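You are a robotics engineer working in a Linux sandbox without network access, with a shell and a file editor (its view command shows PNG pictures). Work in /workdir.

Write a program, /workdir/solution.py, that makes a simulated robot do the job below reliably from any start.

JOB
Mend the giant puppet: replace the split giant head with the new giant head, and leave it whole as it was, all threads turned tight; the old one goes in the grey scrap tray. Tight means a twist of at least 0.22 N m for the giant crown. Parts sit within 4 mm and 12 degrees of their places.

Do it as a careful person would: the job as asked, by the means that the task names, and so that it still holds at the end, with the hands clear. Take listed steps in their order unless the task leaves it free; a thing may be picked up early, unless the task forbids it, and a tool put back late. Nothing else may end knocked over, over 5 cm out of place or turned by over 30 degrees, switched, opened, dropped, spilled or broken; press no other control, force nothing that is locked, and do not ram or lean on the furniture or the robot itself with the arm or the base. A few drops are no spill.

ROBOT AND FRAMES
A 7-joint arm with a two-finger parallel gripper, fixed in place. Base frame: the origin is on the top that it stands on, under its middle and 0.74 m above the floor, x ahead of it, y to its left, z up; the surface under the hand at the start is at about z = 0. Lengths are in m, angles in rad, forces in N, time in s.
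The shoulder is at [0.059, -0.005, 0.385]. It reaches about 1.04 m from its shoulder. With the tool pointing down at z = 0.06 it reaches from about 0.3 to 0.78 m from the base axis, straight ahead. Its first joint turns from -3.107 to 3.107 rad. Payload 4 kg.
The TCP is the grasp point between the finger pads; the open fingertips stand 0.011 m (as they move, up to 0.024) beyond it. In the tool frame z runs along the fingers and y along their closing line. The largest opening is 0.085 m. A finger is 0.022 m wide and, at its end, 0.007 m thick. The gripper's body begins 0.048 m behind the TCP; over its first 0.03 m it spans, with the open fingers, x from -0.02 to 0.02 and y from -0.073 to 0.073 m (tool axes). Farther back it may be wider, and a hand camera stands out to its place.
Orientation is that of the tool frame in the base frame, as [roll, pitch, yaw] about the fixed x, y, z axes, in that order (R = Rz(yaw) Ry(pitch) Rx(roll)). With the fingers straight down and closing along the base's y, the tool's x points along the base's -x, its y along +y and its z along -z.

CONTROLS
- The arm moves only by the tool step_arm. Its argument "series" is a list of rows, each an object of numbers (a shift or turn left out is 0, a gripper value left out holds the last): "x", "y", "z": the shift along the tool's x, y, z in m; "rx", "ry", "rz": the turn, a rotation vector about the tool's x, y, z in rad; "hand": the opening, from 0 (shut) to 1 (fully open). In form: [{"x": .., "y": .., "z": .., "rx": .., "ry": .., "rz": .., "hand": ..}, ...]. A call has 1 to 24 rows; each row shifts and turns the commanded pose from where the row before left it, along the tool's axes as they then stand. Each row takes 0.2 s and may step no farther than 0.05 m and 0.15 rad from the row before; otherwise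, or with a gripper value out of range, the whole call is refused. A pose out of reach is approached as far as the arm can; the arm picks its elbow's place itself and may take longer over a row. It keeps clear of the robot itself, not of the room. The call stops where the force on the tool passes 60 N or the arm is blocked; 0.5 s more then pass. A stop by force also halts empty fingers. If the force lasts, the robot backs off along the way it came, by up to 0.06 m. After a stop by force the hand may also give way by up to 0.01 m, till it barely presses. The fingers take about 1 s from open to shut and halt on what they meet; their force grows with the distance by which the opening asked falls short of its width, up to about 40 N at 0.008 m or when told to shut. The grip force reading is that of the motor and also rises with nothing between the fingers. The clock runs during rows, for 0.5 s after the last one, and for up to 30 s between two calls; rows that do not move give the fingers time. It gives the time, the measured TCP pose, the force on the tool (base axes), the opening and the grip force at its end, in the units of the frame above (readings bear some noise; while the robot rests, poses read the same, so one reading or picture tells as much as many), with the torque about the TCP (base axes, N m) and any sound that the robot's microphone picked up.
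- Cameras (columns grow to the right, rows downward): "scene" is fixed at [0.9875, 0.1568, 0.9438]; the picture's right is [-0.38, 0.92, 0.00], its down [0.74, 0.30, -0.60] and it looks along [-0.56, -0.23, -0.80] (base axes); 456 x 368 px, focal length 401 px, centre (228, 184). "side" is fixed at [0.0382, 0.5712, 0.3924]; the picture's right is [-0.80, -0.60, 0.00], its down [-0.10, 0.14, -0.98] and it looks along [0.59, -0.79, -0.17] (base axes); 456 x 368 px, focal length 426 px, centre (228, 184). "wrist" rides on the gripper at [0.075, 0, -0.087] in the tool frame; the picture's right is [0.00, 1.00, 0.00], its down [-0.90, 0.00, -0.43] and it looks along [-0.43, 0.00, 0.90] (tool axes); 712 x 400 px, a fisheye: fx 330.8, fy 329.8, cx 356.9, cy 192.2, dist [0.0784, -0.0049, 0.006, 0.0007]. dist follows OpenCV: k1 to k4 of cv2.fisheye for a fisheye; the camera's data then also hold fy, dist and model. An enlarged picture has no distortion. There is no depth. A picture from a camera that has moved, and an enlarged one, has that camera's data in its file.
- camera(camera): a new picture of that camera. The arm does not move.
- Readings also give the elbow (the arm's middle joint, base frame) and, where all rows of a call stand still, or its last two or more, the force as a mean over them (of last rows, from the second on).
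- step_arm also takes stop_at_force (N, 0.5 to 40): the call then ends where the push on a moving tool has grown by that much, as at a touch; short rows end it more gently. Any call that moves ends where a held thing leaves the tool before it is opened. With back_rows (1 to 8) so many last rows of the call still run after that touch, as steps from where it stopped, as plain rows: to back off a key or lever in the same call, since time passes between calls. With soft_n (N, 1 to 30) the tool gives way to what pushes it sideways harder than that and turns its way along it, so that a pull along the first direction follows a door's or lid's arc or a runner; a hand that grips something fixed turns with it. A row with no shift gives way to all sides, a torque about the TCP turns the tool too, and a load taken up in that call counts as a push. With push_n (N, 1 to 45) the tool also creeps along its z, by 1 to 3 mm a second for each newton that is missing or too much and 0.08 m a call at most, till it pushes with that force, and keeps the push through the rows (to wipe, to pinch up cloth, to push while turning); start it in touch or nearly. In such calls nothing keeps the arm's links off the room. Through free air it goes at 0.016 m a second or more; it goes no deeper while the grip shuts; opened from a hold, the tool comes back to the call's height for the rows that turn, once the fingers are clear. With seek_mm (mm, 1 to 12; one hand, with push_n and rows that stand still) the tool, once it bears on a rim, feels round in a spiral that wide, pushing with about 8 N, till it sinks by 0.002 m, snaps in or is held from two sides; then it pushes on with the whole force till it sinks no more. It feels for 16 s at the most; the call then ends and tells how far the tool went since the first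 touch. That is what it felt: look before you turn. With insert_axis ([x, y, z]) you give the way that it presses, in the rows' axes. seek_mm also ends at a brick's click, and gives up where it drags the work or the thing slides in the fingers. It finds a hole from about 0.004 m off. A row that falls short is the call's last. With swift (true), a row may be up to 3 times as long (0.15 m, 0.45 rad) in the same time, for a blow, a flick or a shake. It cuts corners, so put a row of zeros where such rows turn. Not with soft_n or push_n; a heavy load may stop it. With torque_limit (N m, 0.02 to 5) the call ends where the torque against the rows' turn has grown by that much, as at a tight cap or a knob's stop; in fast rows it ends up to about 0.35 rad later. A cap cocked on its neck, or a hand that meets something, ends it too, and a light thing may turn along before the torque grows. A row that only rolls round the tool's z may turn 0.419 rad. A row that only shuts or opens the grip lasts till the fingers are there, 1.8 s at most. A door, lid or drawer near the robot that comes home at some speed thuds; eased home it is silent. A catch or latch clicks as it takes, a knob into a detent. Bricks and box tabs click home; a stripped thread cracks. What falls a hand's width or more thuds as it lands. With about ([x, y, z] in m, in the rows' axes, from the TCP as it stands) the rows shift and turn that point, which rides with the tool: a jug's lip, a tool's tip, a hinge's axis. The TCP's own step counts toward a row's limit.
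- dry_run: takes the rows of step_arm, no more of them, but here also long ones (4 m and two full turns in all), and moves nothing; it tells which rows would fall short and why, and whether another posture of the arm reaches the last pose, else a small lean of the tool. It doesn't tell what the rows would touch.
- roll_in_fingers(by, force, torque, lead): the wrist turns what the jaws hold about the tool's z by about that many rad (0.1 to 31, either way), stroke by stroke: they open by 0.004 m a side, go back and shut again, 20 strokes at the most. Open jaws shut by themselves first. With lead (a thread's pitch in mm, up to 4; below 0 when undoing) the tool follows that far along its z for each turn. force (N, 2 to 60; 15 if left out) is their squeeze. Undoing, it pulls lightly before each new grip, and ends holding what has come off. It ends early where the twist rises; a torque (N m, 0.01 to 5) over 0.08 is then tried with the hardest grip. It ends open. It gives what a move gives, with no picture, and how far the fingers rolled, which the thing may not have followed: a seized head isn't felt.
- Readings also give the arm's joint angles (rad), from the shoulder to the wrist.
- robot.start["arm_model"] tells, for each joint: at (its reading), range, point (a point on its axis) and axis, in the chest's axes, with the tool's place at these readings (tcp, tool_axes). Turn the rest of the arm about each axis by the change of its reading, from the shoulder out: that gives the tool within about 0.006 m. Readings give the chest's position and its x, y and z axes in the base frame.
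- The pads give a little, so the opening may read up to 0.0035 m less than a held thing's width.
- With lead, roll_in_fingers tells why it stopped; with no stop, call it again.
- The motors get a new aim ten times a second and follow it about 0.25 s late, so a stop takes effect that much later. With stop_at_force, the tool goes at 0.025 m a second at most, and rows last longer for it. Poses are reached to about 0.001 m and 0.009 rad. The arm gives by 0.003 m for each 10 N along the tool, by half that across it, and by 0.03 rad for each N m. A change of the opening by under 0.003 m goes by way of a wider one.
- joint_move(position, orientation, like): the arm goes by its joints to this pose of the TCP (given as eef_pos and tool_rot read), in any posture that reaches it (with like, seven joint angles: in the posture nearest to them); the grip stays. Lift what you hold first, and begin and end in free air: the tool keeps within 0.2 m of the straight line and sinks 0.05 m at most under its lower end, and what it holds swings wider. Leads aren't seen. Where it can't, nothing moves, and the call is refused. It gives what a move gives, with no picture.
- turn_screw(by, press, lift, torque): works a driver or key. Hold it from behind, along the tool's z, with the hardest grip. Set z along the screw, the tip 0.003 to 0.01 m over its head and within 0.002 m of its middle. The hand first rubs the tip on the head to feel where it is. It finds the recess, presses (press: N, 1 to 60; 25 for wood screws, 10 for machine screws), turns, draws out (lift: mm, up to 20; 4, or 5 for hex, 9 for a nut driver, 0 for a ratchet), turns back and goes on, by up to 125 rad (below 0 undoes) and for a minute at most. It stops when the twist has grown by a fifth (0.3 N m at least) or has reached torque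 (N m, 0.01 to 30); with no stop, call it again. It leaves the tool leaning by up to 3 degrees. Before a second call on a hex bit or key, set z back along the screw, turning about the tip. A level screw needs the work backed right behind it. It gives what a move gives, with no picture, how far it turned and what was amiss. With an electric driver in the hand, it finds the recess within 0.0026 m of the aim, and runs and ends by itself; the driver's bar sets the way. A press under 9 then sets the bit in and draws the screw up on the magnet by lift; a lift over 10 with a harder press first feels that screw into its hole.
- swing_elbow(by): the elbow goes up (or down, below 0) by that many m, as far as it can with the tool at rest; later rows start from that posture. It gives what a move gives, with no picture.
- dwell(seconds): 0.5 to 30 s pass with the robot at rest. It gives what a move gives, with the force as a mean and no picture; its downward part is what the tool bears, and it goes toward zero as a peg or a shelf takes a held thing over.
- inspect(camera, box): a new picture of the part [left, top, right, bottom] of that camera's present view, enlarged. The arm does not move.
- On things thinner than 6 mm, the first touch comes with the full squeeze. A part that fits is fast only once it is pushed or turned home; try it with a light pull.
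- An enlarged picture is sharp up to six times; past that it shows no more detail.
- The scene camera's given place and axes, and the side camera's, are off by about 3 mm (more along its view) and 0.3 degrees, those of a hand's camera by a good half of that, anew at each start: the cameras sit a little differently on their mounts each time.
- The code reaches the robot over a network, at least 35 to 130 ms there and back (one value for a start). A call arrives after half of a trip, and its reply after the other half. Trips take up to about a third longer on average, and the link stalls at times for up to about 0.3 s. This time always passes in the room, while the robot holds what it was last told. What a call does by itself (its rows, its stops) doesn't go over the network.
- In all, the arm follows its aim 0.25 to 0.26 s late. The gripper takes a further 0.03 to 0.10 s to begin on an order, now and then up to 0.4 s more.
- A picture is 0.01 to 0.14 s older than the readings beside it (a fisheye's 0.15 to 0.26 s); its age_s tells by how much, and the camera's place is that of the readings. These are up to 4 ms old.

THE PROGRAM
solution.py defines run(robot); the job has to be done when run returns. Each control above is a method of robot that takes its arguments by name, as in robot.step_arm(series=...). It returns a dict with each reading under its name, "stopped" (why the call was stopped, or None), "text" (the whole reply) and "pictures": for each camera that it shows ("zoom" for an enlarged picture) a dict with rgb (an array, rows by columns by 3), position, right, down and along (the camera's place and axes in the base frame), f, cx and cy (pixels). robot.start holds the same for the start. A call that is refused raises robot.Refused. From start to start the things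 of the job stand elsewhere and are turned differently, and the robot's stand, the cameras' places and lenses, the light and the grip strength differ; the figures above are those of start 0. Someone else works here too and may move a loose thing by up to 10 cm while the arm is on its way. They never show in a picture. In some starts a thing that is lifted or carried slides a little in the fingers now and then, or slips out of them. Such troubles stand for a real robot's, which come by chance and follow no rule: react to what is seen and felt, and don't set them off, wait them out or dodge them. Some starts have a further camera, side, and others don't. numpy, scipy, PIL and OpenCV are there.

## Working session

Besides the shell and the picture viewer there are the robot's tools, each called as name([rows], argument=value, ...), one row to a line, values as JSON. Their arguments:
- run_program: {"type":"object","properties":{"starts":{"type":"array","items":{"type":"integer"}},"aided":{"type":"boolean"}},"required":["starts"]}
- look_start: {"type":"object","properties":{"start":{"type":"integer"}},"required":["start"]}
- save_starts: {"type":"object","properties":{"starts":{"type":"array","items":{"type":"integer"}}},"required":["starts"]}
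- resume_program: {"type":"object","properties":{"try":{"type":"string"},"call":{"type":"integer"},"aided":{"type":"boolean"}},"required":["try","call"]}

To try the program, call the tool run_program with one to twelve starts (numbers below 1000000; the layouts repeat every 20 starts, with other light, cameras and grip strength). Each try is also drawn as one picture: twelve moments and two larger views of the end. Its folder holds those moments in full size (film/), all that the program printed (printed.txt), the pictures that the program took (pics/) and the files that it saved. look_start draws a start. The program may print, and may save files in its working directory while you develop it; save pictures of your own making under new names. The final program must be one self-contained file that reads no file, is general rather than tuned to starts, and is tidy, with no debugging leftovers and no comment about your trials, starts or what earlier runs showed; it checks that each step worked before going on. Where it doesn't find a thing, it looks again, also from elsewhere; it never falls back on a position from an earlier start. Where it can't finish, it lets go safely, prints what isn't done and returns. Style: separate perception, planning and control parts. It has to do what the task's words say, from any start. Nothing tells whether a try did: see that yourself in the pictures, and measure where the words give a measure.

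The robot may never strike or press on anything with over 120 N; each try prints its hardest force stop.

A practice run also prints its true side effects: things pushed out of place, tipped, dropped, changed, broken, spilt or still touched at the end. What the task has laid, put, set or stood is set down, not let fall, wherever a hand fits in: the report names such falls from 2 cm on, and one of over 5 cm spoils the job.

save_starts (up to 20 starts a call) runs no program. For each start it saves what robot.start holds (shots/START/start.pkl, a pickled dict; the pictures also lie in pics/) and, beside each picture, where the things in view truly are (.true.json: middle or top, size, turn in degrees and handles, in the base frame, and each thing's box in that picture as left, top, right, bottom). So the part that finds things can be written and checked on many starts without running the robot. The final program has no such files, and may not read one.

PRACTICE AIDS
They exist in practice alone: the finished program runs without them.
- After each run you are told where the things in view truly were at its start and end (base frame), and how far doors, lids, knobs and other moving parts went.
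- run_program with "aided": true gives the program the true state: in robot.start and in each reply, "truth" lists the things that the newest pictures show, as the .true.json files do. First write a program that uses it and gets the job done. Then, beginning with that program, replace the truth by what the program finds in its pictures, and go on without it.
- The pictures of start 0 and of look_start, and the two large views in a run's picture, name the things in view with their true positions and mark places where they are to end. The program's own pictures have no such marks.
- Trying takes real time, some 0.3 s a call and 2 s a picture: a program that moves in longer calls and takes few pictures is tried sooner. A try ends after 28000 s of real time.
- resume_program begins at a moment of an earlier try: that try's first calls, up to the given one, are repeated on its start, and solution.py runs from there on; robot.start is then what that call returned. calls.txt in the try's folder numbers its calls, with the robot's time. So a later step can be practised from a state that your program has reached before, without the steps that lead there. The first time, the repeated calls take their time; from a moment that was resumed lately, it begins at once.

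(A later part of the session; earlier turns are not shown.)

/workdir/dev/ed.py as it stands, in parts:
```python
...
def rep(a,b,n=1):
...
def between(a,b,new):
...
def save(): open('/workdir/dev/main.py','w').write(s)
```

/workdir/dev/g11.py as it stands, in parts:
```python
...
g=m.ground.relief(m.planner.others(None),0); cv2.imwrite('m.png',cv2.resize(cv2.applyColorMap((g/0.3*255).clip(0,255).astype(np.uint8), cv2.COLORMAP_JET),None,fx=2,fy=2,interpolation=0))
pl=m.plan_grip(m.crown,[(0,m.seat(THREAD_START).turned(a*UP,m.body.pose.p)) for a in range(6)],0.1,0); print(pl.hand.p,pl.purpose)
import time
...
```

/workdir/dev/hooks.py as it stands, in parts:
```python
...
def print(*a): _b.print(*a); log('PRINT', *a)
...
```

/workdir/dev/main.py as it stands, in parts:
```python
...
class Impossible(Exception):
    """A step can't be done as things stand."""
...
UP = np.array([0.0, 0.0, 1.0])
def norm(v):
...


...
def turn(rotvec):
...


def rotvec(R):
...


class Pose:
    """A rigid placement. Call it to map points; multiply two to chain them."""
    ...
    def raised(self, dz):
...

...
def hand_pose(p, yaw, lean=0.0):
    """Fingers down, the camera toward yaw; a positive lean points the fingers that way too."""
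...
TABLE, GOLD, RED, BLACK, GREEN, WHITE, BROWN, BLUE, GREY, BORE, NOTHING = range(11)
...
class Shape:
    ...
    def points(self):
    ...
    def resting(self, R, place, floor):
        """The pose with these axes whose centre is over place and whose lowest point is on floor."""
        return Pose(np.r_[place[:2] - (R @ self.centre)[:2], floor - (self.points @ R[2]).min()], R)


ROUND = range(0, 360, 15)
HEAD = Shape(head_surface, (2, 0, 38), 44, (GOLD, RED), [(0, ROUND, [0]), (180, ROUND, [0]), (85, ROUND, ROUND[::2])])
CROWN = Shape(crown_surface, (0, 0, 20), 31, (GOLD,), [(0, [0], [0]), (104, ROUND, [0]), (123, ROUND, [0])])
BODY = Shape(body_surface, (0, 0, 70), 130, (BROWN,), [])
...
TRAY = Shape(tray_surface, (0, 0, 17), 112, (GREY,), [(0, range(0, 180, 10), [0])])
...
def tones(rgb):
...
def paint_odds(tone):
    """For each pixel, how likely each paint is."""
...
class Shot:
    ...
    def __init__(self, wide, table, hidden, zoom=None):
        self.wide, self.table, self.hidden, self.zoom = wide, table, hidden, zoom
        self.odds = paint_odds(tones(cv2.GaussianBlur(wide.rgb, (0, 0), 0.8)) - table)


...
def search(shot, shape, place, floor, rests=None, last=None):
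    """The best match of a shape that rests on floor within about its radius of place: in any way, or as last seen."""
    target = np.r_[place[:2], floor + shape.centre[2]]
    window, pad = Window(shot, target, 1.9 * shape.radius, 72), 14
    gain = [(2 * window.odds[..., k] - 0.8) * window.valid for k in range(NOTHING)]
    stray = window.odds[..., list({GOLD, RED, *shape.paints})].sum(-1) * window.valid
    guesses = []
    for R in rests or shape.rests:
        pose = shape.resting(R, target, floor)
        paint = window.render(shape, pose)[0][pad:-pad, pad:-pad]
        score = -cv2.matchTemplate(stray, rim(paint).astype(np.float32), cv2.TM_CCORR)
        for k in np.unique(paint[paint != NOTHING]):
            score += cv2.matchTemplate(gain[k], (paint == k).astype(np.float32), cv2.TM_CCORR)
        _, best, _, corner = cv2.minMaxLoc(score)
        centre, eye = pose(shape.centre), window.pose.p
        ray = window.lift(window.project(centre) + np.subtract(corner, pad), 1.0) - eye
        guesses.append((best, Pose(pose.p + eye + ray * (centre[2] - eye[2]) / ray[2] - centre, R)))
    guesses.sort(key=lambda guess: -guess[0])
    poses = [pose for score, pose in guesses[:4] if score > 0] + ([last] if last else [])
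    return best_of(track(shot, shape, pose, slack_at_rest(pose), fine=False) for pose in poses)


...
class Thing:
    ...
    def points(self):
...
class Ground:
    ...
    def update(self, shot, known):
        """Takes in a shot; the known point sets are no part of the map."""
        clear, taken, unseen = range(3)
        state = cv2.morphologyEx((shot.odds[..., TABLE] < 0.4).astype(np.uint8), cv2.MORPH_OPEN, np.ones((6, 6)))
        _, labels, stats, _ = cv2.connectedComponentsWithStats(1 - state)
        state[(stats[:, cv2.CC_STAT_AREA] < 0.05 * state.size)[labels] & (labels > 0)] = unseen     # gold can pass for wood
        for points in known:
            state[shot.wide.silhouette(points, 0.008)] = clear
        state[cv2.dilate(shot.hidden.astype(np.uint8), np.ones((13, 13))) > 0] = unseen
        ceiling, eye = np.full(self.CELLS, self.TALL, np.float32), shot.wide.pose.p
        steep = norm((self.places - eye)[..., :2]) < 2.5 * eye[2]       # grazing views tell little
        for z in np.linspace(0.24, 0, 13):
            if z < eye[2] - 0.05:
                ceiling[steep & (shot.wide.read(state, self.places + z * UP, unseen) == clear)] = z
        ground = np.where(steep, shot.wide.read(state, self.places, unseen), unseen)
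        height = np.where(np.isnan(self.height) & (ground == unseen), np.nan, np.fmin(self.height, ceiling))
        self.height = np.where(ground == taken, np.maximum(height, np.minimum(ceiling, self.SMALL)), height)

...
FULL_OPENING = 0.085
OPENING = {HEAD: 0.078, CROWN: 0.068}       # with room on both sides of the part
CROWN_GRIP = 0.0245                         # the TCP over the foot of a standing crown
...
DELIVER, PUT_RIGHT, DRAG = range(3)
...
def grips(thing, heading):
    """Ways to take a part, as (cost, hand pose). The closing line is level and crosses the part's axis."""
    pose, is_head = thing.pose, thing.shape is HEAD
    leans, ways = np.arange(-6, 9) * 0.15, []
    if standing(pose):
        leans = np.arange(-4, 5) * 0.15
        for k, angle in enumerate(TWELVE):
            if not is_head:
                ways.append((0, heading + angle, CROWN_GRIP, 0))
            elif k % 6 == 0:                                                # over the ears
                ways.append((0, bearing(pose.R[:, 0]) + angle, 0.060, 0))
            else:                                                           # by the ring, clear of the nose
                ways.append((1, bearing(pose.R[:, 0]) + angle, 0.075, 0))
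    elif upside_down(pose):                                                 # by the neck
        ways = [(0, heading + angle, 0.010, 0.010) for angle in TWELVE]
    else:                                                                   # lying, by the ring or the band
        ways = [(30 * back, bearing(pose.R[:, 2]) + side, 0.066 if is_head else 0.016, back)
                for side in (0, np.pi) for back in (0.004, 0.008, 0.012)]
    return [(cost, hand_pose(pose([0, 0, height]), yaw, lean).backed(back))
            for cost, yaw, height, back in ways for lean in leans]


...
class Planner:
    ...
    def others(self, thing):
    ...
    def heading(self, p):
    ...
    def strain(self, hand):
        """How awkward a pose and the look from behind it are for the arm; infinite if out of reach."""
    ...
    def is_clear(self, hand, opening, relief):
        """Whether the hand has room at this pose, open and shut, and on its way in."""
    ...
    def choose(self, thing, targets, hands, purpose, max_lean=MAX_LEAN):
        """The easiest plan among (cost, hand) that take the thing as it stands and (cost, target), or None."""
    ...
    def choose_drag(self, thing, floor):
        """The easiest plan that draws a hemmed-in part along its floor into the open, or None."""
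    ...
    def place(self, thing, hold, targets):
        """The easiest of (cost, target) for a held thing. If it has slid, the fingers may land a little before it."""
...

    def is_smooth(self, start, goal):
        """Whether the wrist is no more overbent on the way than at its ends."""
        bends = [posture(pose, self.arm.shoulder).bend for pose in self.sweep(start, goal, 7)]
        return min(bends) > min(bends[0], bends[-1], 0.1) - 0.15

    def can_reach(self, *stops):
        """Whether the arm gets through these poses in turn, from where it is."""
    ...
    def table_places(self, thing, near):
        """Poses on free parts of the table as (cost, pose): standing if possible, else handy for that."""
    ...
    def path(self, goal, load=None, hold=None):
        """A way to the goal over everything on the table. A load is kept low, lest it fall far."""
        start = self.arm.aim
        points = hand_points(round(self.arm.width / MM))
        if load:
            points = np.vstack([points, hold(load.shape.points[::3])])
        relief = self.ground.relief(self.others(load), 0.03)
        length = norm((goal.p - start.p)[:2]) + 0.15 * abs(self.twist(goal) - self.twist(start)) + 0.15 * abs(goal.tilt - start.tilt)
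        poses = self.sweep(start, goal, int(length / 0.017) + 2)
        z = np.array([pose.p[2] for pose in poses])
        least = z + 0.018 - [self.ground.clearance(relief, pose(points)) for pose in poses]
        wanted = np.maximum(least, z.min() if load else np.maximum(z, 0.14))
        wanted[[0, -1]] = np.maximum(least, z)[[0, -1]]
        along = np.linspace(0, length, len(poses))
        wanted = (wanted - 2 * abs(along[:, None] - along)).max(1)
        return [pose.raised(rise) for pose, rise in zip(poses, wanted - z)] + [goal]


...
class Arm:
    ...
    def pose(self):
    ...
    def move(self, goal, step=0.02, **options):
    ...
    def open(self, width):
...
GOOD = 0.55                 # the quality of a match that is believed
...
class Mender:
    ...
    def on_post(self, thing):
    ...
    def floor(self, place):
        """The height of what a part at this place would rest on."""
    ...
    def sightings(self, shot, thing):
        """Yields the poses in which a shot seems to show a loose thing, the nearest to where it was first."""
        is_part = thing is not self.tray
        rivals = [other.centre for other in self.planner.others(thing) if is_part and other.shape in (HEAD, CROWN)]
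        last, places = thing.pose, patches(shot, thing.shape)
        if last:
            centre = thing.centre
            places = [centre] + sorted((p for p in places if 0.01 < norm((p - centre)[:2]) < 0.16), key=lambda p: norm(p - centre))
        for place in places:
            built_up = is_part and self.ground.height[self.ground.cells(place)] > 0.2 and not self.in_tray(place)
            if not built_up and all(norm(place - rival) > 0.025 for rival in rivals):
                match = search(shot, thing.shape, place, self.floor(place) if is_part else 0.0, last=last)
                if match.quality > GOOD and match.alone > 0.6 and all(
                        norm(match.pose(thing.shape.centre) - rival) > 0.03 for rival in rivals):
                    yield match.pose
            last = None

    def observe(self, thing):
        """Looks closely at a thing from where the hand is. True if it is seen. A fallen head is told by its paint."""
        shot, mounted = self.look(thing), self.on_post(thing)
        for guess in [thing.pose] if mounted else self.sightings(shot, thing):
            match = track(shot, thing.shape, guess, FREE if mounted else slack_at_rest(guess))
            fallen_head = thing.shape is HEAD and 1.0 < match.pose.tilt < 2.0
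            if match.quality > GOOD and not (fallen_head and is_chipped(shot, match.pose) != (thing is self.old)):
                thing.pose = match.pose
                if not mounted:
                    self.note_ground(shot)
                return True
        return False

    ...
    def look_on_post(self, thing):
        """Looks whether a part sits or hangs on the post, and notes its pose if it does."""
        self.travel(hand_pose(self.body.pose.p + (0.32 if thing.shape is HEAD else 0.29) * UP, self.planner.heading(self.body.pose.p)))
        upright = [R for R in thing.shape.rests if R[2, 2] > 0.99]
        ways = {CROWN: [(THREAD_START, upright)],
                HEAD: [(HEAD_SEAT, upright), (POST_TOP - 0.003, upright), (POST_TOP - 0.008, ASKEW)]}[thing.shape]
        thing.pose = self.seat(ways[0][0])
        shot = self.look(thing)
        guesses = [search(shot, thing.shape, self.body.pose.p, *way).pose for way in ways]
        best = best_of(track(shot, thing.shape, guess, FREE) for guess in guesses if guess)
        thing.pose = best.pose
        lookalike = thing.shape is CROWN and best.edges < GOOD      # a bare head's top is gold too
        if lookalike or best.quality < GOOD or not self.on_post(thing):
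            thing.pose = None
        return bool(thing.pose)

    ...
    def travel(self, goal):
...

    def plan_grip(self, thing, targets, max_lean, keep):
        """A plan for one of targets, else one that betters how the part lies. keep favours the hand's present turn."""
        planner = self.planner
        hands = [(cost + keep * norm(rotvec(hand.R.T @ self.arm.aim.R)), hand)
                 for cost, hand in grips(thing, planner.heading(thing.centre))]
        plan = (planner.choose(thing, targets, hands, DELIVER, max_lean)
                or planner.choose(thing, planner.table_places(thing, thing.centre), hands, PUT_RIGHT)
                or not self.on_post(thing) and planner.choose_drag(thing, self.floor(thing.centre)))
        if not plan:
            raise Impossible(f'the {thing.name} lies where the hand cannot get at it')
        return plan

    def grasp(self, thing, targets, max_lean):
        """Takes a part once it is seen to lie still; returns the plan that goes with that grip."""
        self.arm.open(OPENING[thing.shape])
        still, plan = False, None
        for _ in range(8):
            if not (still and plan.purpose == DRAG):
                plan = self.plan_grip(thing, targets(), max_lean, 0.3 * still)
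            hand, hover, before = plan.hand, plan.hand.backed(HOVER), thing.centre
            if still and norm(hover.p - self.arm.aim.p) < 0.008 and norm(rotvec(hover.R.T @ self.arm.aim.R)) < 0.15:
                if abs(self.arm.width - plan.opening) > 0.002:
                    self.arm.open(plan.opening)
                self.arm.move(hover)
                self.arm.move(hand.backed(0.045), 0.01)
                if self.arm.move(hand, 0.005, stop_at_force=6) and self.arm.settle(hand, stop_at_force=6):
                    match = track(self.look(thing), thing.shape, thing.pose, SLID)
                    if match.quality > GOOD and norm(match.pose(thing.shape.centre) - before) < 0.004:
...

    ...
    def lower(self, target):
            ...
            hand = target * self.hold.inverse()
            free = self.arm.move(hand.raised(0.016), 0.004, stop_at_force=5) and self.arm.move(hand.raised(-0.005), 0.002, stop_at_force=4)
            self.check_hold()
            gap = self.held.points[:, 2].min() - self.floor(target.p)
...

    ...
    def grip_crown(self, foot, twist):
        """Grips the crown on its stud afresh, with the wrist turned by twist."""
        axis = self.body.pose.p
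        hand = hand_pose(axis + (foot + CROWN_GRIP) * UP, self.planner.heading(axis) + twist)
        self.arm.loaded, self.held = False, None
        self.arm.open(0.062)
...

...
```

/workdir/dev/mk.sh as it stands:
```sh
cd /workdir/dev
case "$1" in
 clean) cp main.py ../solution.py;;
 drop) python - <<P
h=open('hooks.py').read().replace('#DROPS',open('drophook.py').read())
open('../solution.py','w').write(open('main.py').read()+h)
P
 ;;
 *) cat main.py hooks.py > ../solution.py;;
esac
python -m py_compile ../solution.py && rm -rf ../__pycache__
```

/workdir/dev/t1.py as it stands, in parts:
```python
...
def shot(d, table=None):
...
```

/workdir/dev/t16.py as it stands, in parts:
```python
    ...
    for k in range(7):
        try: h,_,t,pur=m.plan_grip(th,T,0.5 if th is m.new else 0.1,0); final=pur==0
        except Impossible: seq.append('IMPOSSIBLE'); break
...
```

```bash
cd /workdir/dev; cp main.py main_v4.py; cat ed.py; python - <<'E'
from ed import *
rep('''        self.odds = paint_odds(tones(cv2.GaussianBlur(wide.rgb, (0, 0), 0.8)) - table)
''','''        tone = tones(cv2.GaussianBlur(wide.rgb, (0, 0), 0.8)) - table
        self.odds = paint_odds(tone)
        self.woody = (abs(tone[..., 0]) < 0.08) & (abs(tone[..., 1] + 0.04) < 0.16)     # the table's hue, however dark
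''')
rep('''        state = cv2.morphologyEx((shot.odds[..., TABLE] < 0.4).astype(np.uint8), cv2.MORPH_OPEN, np.ones((6, 6)))
        _, labels, stats, _ = cv2.connectedComponentsWithStats(1 - state)
        state[(stats[:, cv2.CC_STAT_AREA] < 0.05 * state.size)[labels] & (labels > 0)] = unseen     # gold can pass for wood
''','''        covered = shot.odds[..., TABLE] < 0.4
        state, solid = (cv2.morphologyEx(mask.astype(np.uint8), cv2.MORPH_OPEN, np.ones((6, 6)))
                        for mask in (covered, covered & ~shot.woody))
        _, labels, stats, _ = cv2.connectedComponentsWithStats(1 - state)
        state[state > solid] = unseen                                                               # perhaps a shadow
        state[(stats[:, cv2.CC_STAT_AREA] < 0.05 * state.size)[labels] & (labels > 0)] = unseen     # gold can pass for wood
''')
rep('''    guesses.sort(key=lambda guess: -guess[0])
    poses = [pose for score, pose in guesses[:4] if score > 0] + ([last] if last else [])
''','''    ranked = [pose for score, pose in sorted(guesses, key=lambda guess: -guess[0]) if score > 0]
    upright = [pose for pose in ranked if pose.tilt < 0.1][:1]
    poses = ranked[:4] + [pose for pose in upright if pose not in ranked[:4]] + ([last] if last else [])
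''')
rep('''                ways.append((0, heading + angle, CROWN_GRIP, 0))
''','''                ways += [(0, heading + angle, CROWN_GRIP, 0), (1, heading + angle, CROWN_GRIP, 0.003)]
''')
rep('''                if match.quality > GOOD and match.alone > 0.6 and all(
                        norm(match.pose(thing.shape.centre) - rival) > 0.03 for rival in rivals):
                    yield match.pose
''','''                if match.quality > GOOD and match.alone > 0.6 and all(
                        norm(match.pose(thing.shape.centre) - rival) > 0.03 for rival in rivals):
                    yield thing.shape.over_table(match.pose)
''')
rep('''                thing.pose = match.pose
                if not mounted:
''','''                thing.pose = thing.shape.over_table(match.pose)
                if not mounted:
''')
rep('''        return Pose(np.r_[place[:2] - (R @ self.centre)[:2], floor - (self.points @ R[2]).min()], R)
''','''        return Pose(np.r_[place[:2] - (R @ self.centre)[:2], floor - (self.points @ R[2]).min()], R)

    def over_table(self, pose):
        """A fitted pose, raised by as much as it would sink into the table."""
        return pose.raised(max(0.0, -pose(self.points)[:, 2].min()))
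''')
between('''    def plan_grip(self''','''            hand, hover, before =''','''    def survey(self, thing):
        """Looks at a part and at what is around it from close above, from several sides."""
        for twist in (1.2, 0, -1.2):
            view = self.planner.view_over(thing, twist)
            if view:
                self.travel(view)
                self.observe(thing)

    def plan_grip(self, thing, targets, max_lean, keep):
        """A plan for one of targets(), else one that betters how the part lies. keep favours the hand's present turn."""
        planner = self.planner
        for second_look in (False, True):
            if second_look:
                self.survey(thing)
            hands = [(cost + keep * norm(rotvec(hand.R.T @ self.arm.aim.R)), hand)
                     for cost, hand in grips(thing, planner.heading(thing.centre))]
            plan = (planner.choose(thing, targets(), hands, DELIVER, max_lean)
                    or planner.choose(thing, planner.table_places(thing, thing.centre), hands, PUT_RIGHT)
                    or not self.on_post(thing) and planner.choose_drag(thing, self.floor(thing.centre)))
            if plan:
                return plan
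        raise Impossible(f'the {thing.name} lies where the hand cannot get at it')

    def grasp(self, thing, targets, max_lean):
        """Takes a part once it is seen to lie still; returns the plan that goes with that grip."""
        self.arm.open(OPENING[thing.shape])
        still, plan = False, None
        for attempt in range(8):
            if not (still and plan.purpose == DRAG):
                wavering = still and attempt > 2 and plan.purpose == PUT_RIGHT      # then that purpose is kept
                plan = self.plan_grip(thing, list if wavering else targets, max_lean, 0.3 * still)
''')
rep('''    def is_smooth(self, start, goal):
''','''    def view_over(self, thing, twist):
        """The lowest pose over a thing from which the hand can safely look at it, or None."""
        relief = self.ground.relief(self.others(None), 0.02)
        views = (hand_pose(thing.centre + rise * UP, self.heading(thing.centre) + twist) for rise in (0.1, 0.15, 0.2, 0.26, 0.32))
        return next((view for view in views
                     if self.strain(view) < np.inf and self.is_clear(view, FULL_OPENING, relief) and self.can_reach(view)), None)

    def is_smooth(self, start, goal):
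''')
save()
E
diff main_v4.py main.py | head -150; python - <<'E'
from main import *
for s in (HEAD,CROWN,TRAY): print(s.points[:,2].min())
E
```

```text
s=open('/workdir/dev/main.py').read()
def rep(a,b,n=1):
    global s
    assert s.count(a)==n,(s.count(a),a)
    s=s.replace(a,b)
def between(a,b,new):
    global s
    i=s.index(a); j=s.index(b,i)
    s=s[:i]+new+s[j:]
def save(): open('/workdir/dev/main.py','w').write(s)
246a247,250
>     def over_table(self, pose):
>         """A fitted pose, raised by as much as it would sink into the table."""
>         return pose.raised(max(0.0, -pose(self.points)[:, 2].min()))
> 
379c383,385
<         self.odds = paint_odds(tones(cv2.GaussianBlur(wide.rgb, (0, 0), 0.8)) - table)
---
>         tone = tones(cv2.GaussianBlur(wide.rgb, (0, 0), 0.8)) - table
>         self.odds = paint_odds(tone)
>         self.woody = (abs(tone[..., 0]) < 0.08) & (abs(tone[..., 1] + 0.04) < 0.16)     # the table's hue, however dark
564,565c570,572
<     guesses.sort(key=lambda guess: -guess[0])
<     poses = [pose for score, pose in guesses[:4] if score > 0] + ([last] if last else [])
---
>     ranked = [pose for score, pose in sorted(guesses, key=lambda guess: -guess[0]) if score > 0]
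>     upright = [pose for pose in ranked if pose.tilt < 0.1][:1]
>     poses = ranked[:4] + [pose for pose in upright if pose not in ranked[:4]] + ([last] if last else [])
678c685,687
<         state = cv2.morphologyEx((shot.odds[..., TABLE] < 0.4).astype(np.uint8), cv2.MORPH_OPEN, np.ones((6, 6)))
---
>         covered = shot.odds[..., TABLE] < 0.4
>         state, solid = (cv2.morphologyEx(mask.astype(np.uint8), cv2.MORPH_OPEN, np.ones((6, 6)))
>                         for mask in (covered, covered & ~shot.woody))
679a689
>         state[state > solid] = unseen                                                               # perhaps a shadow
756c766
<                 ways.append((0, heading + angle, CROWN_GRIP, 0))
---
>                 ways += [(0, heading + angle, CROWN_GRIP, 0), (1, heading + angle, CROWN_GRIP, 0.003)]
887a898,904
>     def view_over(self, thing, twist):
>         """The lowest pose over a thing from which the hand can safely look at it, or None."""
>         relief = self.ground.relief(self.others(None), 0.02)
>         views = (hand_pose(thing.centre + rise * UP, self.heading(thing.centre) + twist) for rise in (0.1, 0.15, 0.2, 0.26, 0.32))
>         return next((view for view in views
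>                      if self.strain(view) < np.inf and self.is_clear(view, FULL_OPENING, relief) and self.can_reach(view)), None)
> 
1199c1216
<                     yield match.pose
---
>                     yield thing.shape.over_table(match.pose)
1209c1226
<                 thing.pose = match.pose
---
>                 thing.pose = thing.shape.over_table(match.pose)
1317a1335,1342
>     def survey(self, thing):
>         """Looks at a part and at what is around it from close above, from several sides."""
>         for twist in (1.2, 0, -1.2):
>             view = self.planner.view_over(thing, twist)
>             if view:
>                 self.travel(view)
>                 self.observe(thing)
> 
1319c1344
<         """A plan for one of targets, else one that betters how the part lies. keep favours the hand's present turn."""
---
>         """A plan for one of targets(), else one that betters how the part lies. keep favours the hand's present turn."""
1321,1328c1346,1356
<         hands = [(cost + keep * norm(rotvec(hand.R.T @ self.arm.aim.R)), hand)
<                  for cost, hand in grips(thing, planner.heading(thing.centre))]
<         plan = (planner.choose(thing, targets, hands, DELIVER, max_lean)
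<                 or planner.choose(thing, planner.table_places(thing, thing.centre), hands, PUT_RIGHT)
<                 or not self.on_post(thing) and planner.choose_drag(thing, self.floor(thing.centre)))
<         if not plan:
<             raise Impossible(f'the {thing.name} lies where the hand cannot get at it')
<         return plan
---
>         for second_look in (False, True):
>             if second_look:
>                 self.survey(thing)
>             hands = [(cost + keep * norm(rotvec(hand.R.T @ self.arm.aim.R)), hand)
>                      for cost, hand in grips(thing, planner.heading(thing.centre))]
>             plan = (planner.choose(thing, targets(), hands, DELIVER, max_lean)
>                     or planner.choose(thing, planner.table_places(thing, thing.centre), hands, PUT_RIGHT)
>                     or not self.on_post(thing) and planner.choose_drag(thing, self.floor(thing.centre)))
>             if plan:
>                 return plan
>         raise Impossible(f'the {thing.name} lies where the hand cannot get at it')
1334c1362
<         for _ in range(8):
---
>         for attempt in range(8):
1336c1364,1365
<                 plan = self.plan_grip(thing, targets(), max_lean, 0.3 * still)
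---
>                 wavering = still and attempt > 2 and plan.purpose == PUT_RIGHT      # then that purpose is kept
>                 plan = self.plan_grip(thing, list if wavering else targets, max_lean, 0.3 * still)
0.0
0.0
0.0
```

```bash
cd /workdir/dev; python g7.py 027_start1002 219 226 231; sed -i 's/plan_grip(m.crown,\[/plan_grip(m.crown,lambda:[/' g11.py; sed -i 's/m.plan_grip(th,T,/m.plan_grip(th,lambda:T,/; s/^rng=/Mender.survey=lambda *a:None\nrng=/' t16.py; sh mk.sh; awk 'length>132{print FILENAME": "FNR": "length}' main.py
```

```text
main.py: 986: 133
main.py: 1269: 135
main.py: 1416: 139
```

View /workdir/dev/m.png

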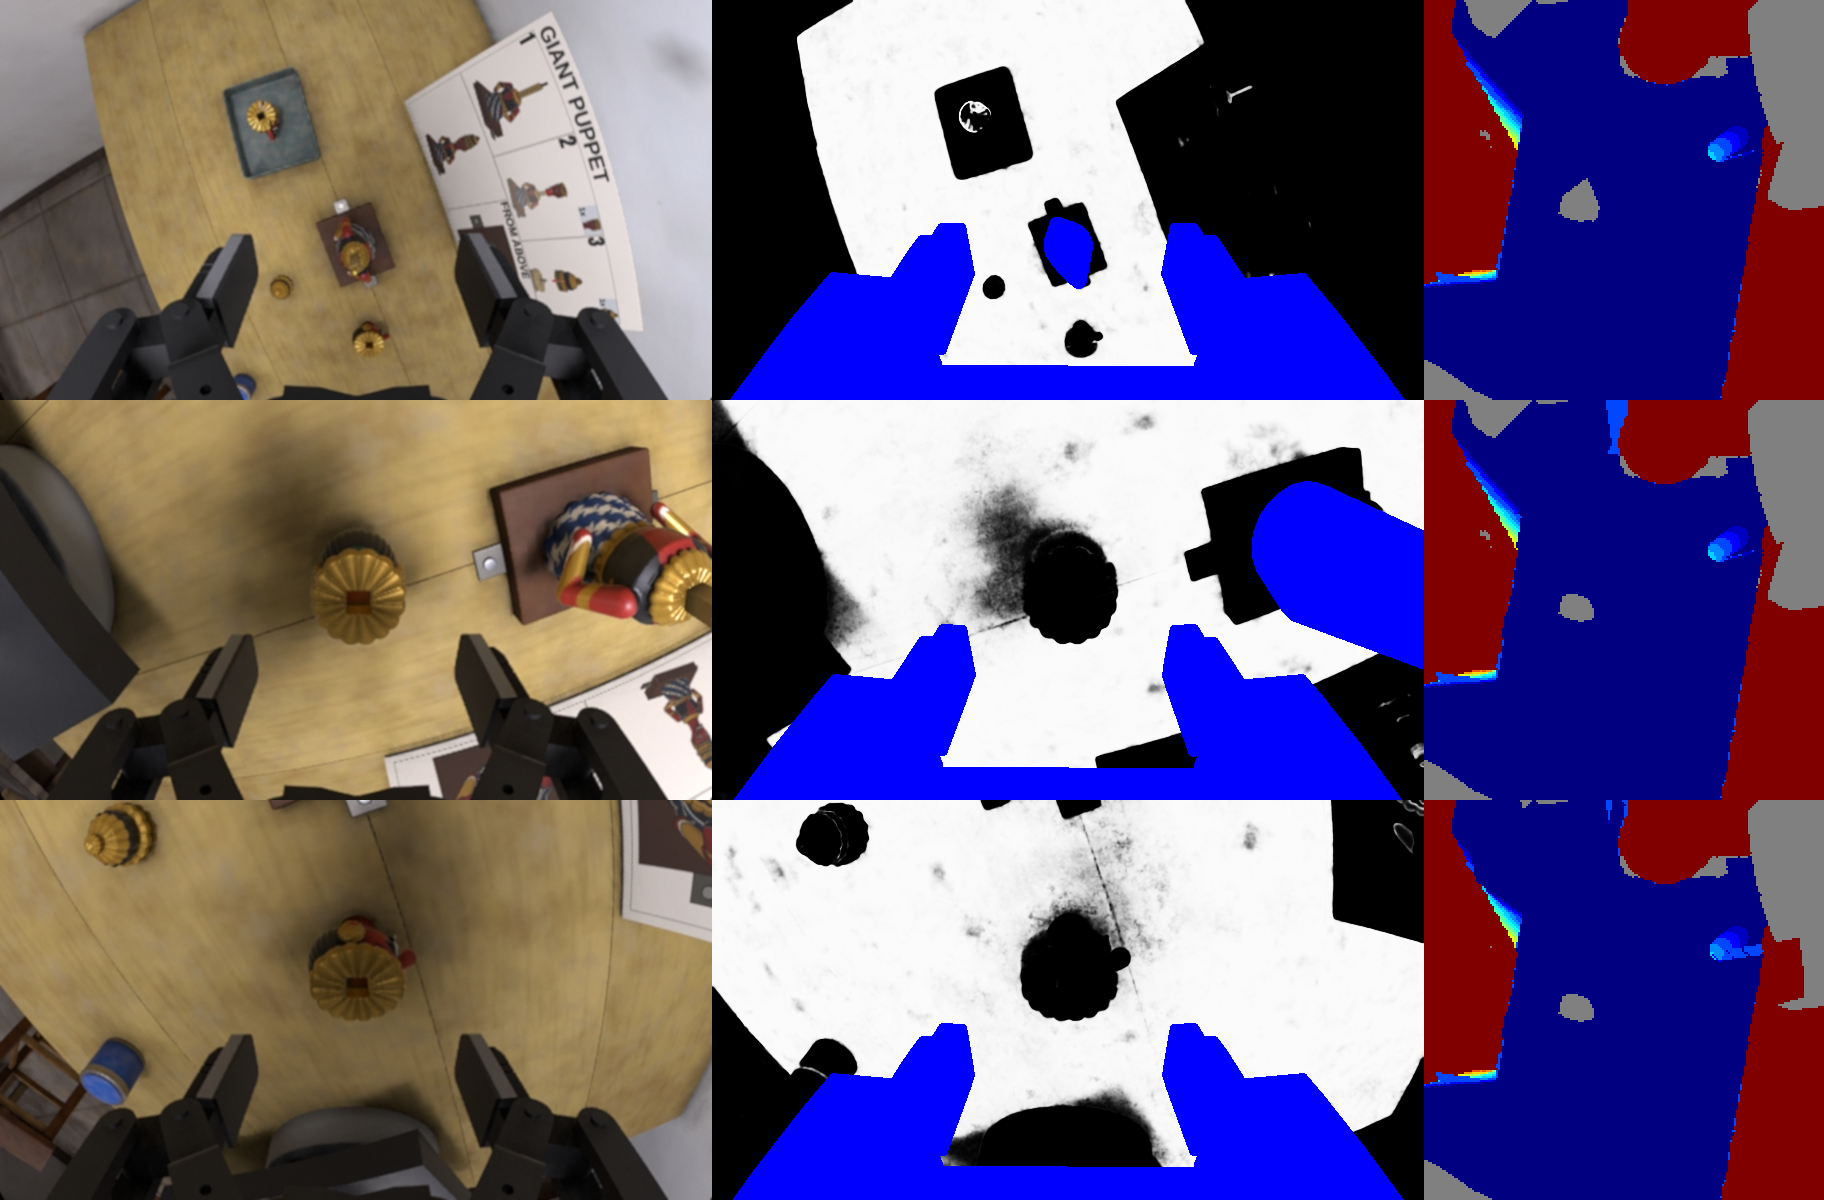

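```bash
cd /workdir/dev; python - <<'E'
from ed import *
rep('''        length = norm((goal.p - start.p)[:2]) + 0.15 * abs(self.twist(goal) - self.twist(start)) + 0.15 * abs(goal.tilt - start.tilt)
''','''        turning = abs(self.twist(goal) - self.twist(start)) + abs(goal.tilt - start.tilt)
        length = norm((goal.p - start.p)[:2]) + 0.15 * turning
''')
rep('''        self.travel(hand_pose(self.body.pose.p + (0.32 if thing.shape is HEAD else 0.29) * UP, self.planner.heading(self.body.pose.p)))
''','''        axis = self.body.pose.p
        self.travel(hand_pose(axis + (0.32 if thing.shape is HEAD else 0.29) * UP, self.planner.heading(axis)))
''')
rep('''search(shot, thing.shape, self.body.pose.p, *way)''','''search(shot, thing.shape, axis, *way)''')
rep('''            free = self.arm.move(hand.raised(0.016), 0.004, stop_at_force=5) and self.arm.move(hand.raised(-0.005), 0.002, stop_at_force=4)
''','''            free = (self.arm.move(hand.raised(0.016), 0.004, stop_at_force=5)
                    and self.arm.move(hand.raised(-0.005), 0.002, stop_at_force=4))
''')
save()
E
sh mk.sh; cat sm.sh
```

```text
cd /workdir/runs; for d in $1_*; do echo "== $d $(tail -1 $d/log.txt)"; grep -E "DEVDROP|PRINT|> drag|False|stopped|short|look_on_post|LOW|Error" $d/log.txt | grep -v -E "TOUCH|torque grew" | cut -c1-${2:-170} | uniq -w 22; done
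```

run_program(starts=[1002,1006,110,111,112,113,114,115,116,117,118,119], aided=true)

```text
start 1002: the program ran to its end; ended at 616 s after 437 calls; force stops 0; side effects: none; picture: runs/028_start1002/film.png
truly, at the start (base frame, m): new giant head middle [0.268, -0.159, 0.036], turned -30.0 degrees; giant crown middle [0.422, -0.217, 0.208], turned 171.0 degrees; split giant head middle [0.423, -0.214, 0.148], turned 171.0 degrees; grey scrap tray top [0.684, -0.196, 0.004], turned 166.0 degrees; blue paint tin middle [0.276, 0.131, 0.025], turned 175.0 degrees
truly, at the end (base frame, m): new giant head middle [0.423, -0.214, 0.148], turned 171.0 degrees; giant crown middle [0.422, -0.217, 0.208], turned -157.0 degrees; split giant head middle [0.683, -0.194, 0.04], turned -99.0 degrees; grey scrap tray top [0.684, -0.196, 0.004], turned 166.0 degrees
The crown is tight at 0.37 N m.
The puppet is mended.

start 1006: the program ran to its end; ended at 628 s after 431 calls; force stops 0; side effects: none; picture: runs/028_start1006/film.png
truly, at the start (base frame, m): new giant head middle [0.252, -0.141, 0.036], turned 122.0 degrees; giant crown middle [0.422, -0.359, 0.208], turned 171.0 degrees; split giant head middle [0.423, -0.355, 0.148], turned 171.0 degrees; grey scrap tray top [0.696, -0.3, 0.004], turned 138.0 degrees
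truly, at the end (base frame, m): new giant head middle [0.423, -0.355, 0.148], turned 171.0 degrees; giant crown middle [0.422, -0.359, 0.208], turned -148.0 degrees; split giant head middle [0.699, -0.297, 0.04], turned -114.0 degrees; grey scrap tray top [0.696, -0.3, 0.004], turned 138.0 degrees
The crown is tight at 0.49 N m.
The puppet is mended.

start 110: the program ran to its end; ended at 643 s after 438 calls; force stops 0; side effects: none; picture: runs/028_start110/film.png
truly, at the start (base frame, m): new giant head middle [0.368, -0.113, 0.036], turned 35.0 degrees; giant crown middle [0.493, -0.217, 0.208], turned 171.0 degrees; split giant head middle [0.494, -0.214, 0.148], turned 171.0 degrees; grey scrap tray top [0.773, -0.182, 0.004], turned -169.0 degrees; giant leaflet middle [0.45, -0.482, 0.133], turned 171.0 degrees
truly, at the end (base frame, m): new giant head middle [0.494, -0.213, 0.148], turned 171.0 degrees; giant crown middle [0.493, -0.217, 0.208], turned -144.0 degrees; split giant head middle [0.77, -0.182, 0.04], turned -99.0 degrees; grey scrap tray top [0.773, -0.182, 0.004], turned -169.0 degrees
The crown is tight at 0.40 N m.
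The puppet is mended.

start 111: the program ran to its end; ended at 630 s after 445 calls; force stops 0; side effects: none; picture: runs/028_start111/film.png
truly, at the start (base frame, m): new giant head middle [0.205, -0.205, 0.036], turned 32.0 degrees; giant crown middle [0.387, -0.253, 0.208], turned 171.0 degrees; split giant head middle [0.388, -0.249, 0.148], turned 171.0 degrees; grey scrap tray top [0.677, -0.225, 0.004], turned -160.0 degrees
truly, at the end (base frame, m): new giant head middle [0.388, -0.249, 0.148], turned 171.0 degrees; giant crown middle [0.387, -0.253, 0.208], turned -152.0 degrees; split giant head middle [0.676, -0.225, 0.04], turned -114.0 degrees; grey scrap tray top [0.677, -0.225, 0.004], turned -160.0 degrees
The crown is tight at 0.37 N m.
The puppet is mended.

start 112: the program ran to its end; ended at 654 s after 469 calls; force stops 0; side effects: none; picture: runs/028_start112/film.png
truly, at the start (base frame, m): new giant head middle [0.206, -0.187, 0.036], turned -159.0 degrees; giant crown middle [0.422, -0.217, 0.208], turned 171.0 degrees; split giant head middle [0.423, -0.214, 0.148], turned 171.0 degrees; grey scrap tray top [0.682, -0.24, 0.004], turned 154.0 degrees; giant leaflet middle [0.379, -0.482, 0.133], turned 171.0 degrees
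truly, at the end (base frame, m): new giant head middle [0.423, -0.214, 0.148], turned 171.0 degrees; giant crown middle [0.422, -0.217, 0.208], turned -158.0 degrees; split giant head middle [0.68, -0.238, 0.04], turned -114.0 degrees; grey scrap tray top [0.682, -0.24, 0.004], turned 154.0 degrees
Trying again: it slipped out of the fingers.
The crown is tight at 0.42 N m.
The puppet is mended.

start 113: the program ran to its end; ended at 601 s after 424 calls; force stops 0; side effects: none; picture: runs/028_start113/film.png
truly, at the start (base frame, m): new giant head middle [0.25, -0.185, 0.036], turned 71.0 degrees; giant crown middle [0.422, -0.217, 0.208], turned 171.0 degrees; split giant head middle [0.423, -0.214, 0.148], turned 171.0 degrees; grey scrap tray top [0.655, -0.126, 0.004], turned 136.0 degrees; giant leaflet middle [0.379, -0.482, 0.133], turned 171.0 degrees
truly, at the end (base frame, m): new giant head middle [0.423, -0.213, 0.148], turned 170.0 degrees; giant crown middle [0.422, -0.217, 0.208], turned -146.0 degrees; split giant head middle [0.652, -0.125, 0.04], turned -99.0 degrees; grey scrap tray top [0.655, -0.126, 0.004], turned 136.0 degrees
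The crown is tight at 0.45 N m.
The puppet is mended.

start 114: the program ran to its end; ended at 636 s after 423 calls; force stops 0; side effects: none; picture: runs/028_start114/film.png
truly, at the start (base frame, m): new giant head middle [0.4, -0.161, 0.036], turned -105.0 degrees; giant crown middle [0.387, -0.323, 0.208], turned 171.0 degrees; split giant head middle [0.388, -0.32, 0.148], turned 171.0 degrees; grey scrap tray top [0.602, -0.223, 0.004], turned 149.0 degrees
truly, at the end (base frame, m): new giant head middle [0.387, -0.32, 0.148], turned 171.0 degrees; giant crown middle [0.387, -0.323, 0.208], turned -132.0 degrees; split giant head middle [0.601, -0.222, 0.04], turned -114.0 degrees; grey scrap tray top [0.602, -0.223, 0.004], turned 149.0 degrees
The crown is tight at 0.36 N m.
The puppet is mended.

start 115: the program ran to its end; ended at 608 s after 423 calls; force stops 0; side effects: none; picture: runs/028_start115/film.png
truly, at the start (base frame, m): new giant head middle [0.122, -0.235, 0.036], turned -142.0 degrees; giant crown middle [0.195, -0.402, 0.208], turned 126.0 degrees; split giant head middle [0.198, -0.4, 0.148], turned 126.0 degrees; grey scrap tray top [0.386, -0.593, 0.004], turned 123.0 degrees; giant leaflet middle [-0.024, -0.559, 0.133], turned 126.0 degrees
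truly, at the end (base frame, m): new giant head middle [0.198, -0.4, 0.148], turned 125.0 degrees; giant crown middle [0.195, -0.402, 0.208], turned 156.0 degrees; split giant head middle [0.385, -0.591, 0.04], turned -145.0 degrees; grey scrap tray top [0.386, -0.593, 0.004], turned 123.0 degrees
The crown is tight at 0.36 N m.
The puppet is mended.

start 116: the program ran to its end; ended at 631 s after 424 calls; force stops 0; side effects: none; picture: runs/028_start116/film.png
truly, at the start (base frame, m): new giant head middle [0.197, -0.203, 0.036], turned -37.0 degrees; giant crown middle [0.387, -0.182, 0.208], turned 171.0 degrees; split giant head middle [0.388, -0.178, 0.148], turned 171.0 degrees; grey scrap tray top [0.607, -0.219, 0.004], turned -172.0 degrees
truly, at the end (base frame, m): new giant head middle [0.387, -0.178, 0.148], turned 170.0 degrees; giant crown middle [0.387, -0.182, 0.208], turned -118.0 degrees; split giant head middle [0.607, -0.217, 0.04], turned -114.0 degrees; grey scrap tray top [0.607, -0.219, 0.004], turned -172.0 degrees
The crown is tight at 0.39 N m.
The puppet is mended.

start 117: the program ran to its end; ended at 624 s after 432 calls; force stops 0; side effects: none; picture: runs/028_start117/film.png
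truly, at the start (base frame, m): new giant head middle [0.303, -0.025, 0.036], turned -74.0 degrees; giant crown middle [0.458, -0.111, 0.208], turned 171.0 degrees; split giant head middle [0.458, -0.107, 0.148], turned 171.0 degrees; grey scrap tray top [0.689, -0.059, 0.004], turned 172.0 degrees
truly, at the end (base frame, m): new giant head middle [0.458, -0.107, 0.148], turned 170.0 degrees; giant crown middle [0.458, -0.111, 0.208], turned -124.0 degrees; split giant head middle [0.687, -0.058, 0.04], turned -99.0 degrees; grey scrap tray top [0.689, -0.059, 0.004], turned 172.0 degrees
The crown is tight at 0.36 N m.
The puppet is mended.

start 118: the program ran to its end; ended at 725 s after 508 calls; force stops 0; side effects: none; picture: runs/028_start118/film.png
truly, at the start (base frame, m): new giant head middle [0.24, -0.169, 0.036], turned 139.0 degrees; giant crown middle [0.422, -0.217, 0.208], turned 171.0 degrees; split giant head middle [0.423, -0.214, 0.148], turned 171.0 degrees; grey scrap tray top [0.646, -0.266, 0.004], turned -153.0 degrees; giant leaflet middle [0.379, -0.482, 0.133], turned 171.0 degrees
truly, at the end (base frame, m): new giant head middle [0.423, -0.213, 0.148], turned 171.0 degrees; giant crown middle [0.422, -0.217, 0.208], turned -158.0 degrees; split giant head middle [0.644, -0.265, 0.04], turned -114.0 degrees; grey scrap tray top [0.646, -0.266, 0.004], turned -153.0 degrees
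The crown is tight at 0.36 N m.
The puppet is mended.

start 119: the program ran to its end; ended at 631 s after 426 calls; force stops 0; side effects: none; picture: runs/028_start119/film.png
truly, at the start (base frame, m): new giant head middle [0.265, -0.175, 0.036], turned -180.0 degrees; giant crown middle [0.387, -0.253, 0.208], turned 171.0 degrees; split giant head middle [0.388, -0.249, 0.148], turned 171.0 degrees; grey scrap tray top [0.639, -0.35, 0.004], turned 162.0 degrees
truly, at the end (base frame, m): new giant head middle [0.388, -0.249, 0.148], turned 171.0 degrees; giant crown middle [0.387, -0.253, 0.208], turned -143.0 degrees; split giant head middle [0.637, -0.35, 0.04], turned -114.0 degrees; grey scrap tray top [0.639, -0.35, 0.004], turned 162.0 degrees
The crown is tight at 0.40 N m.
The puppet is mended.
```

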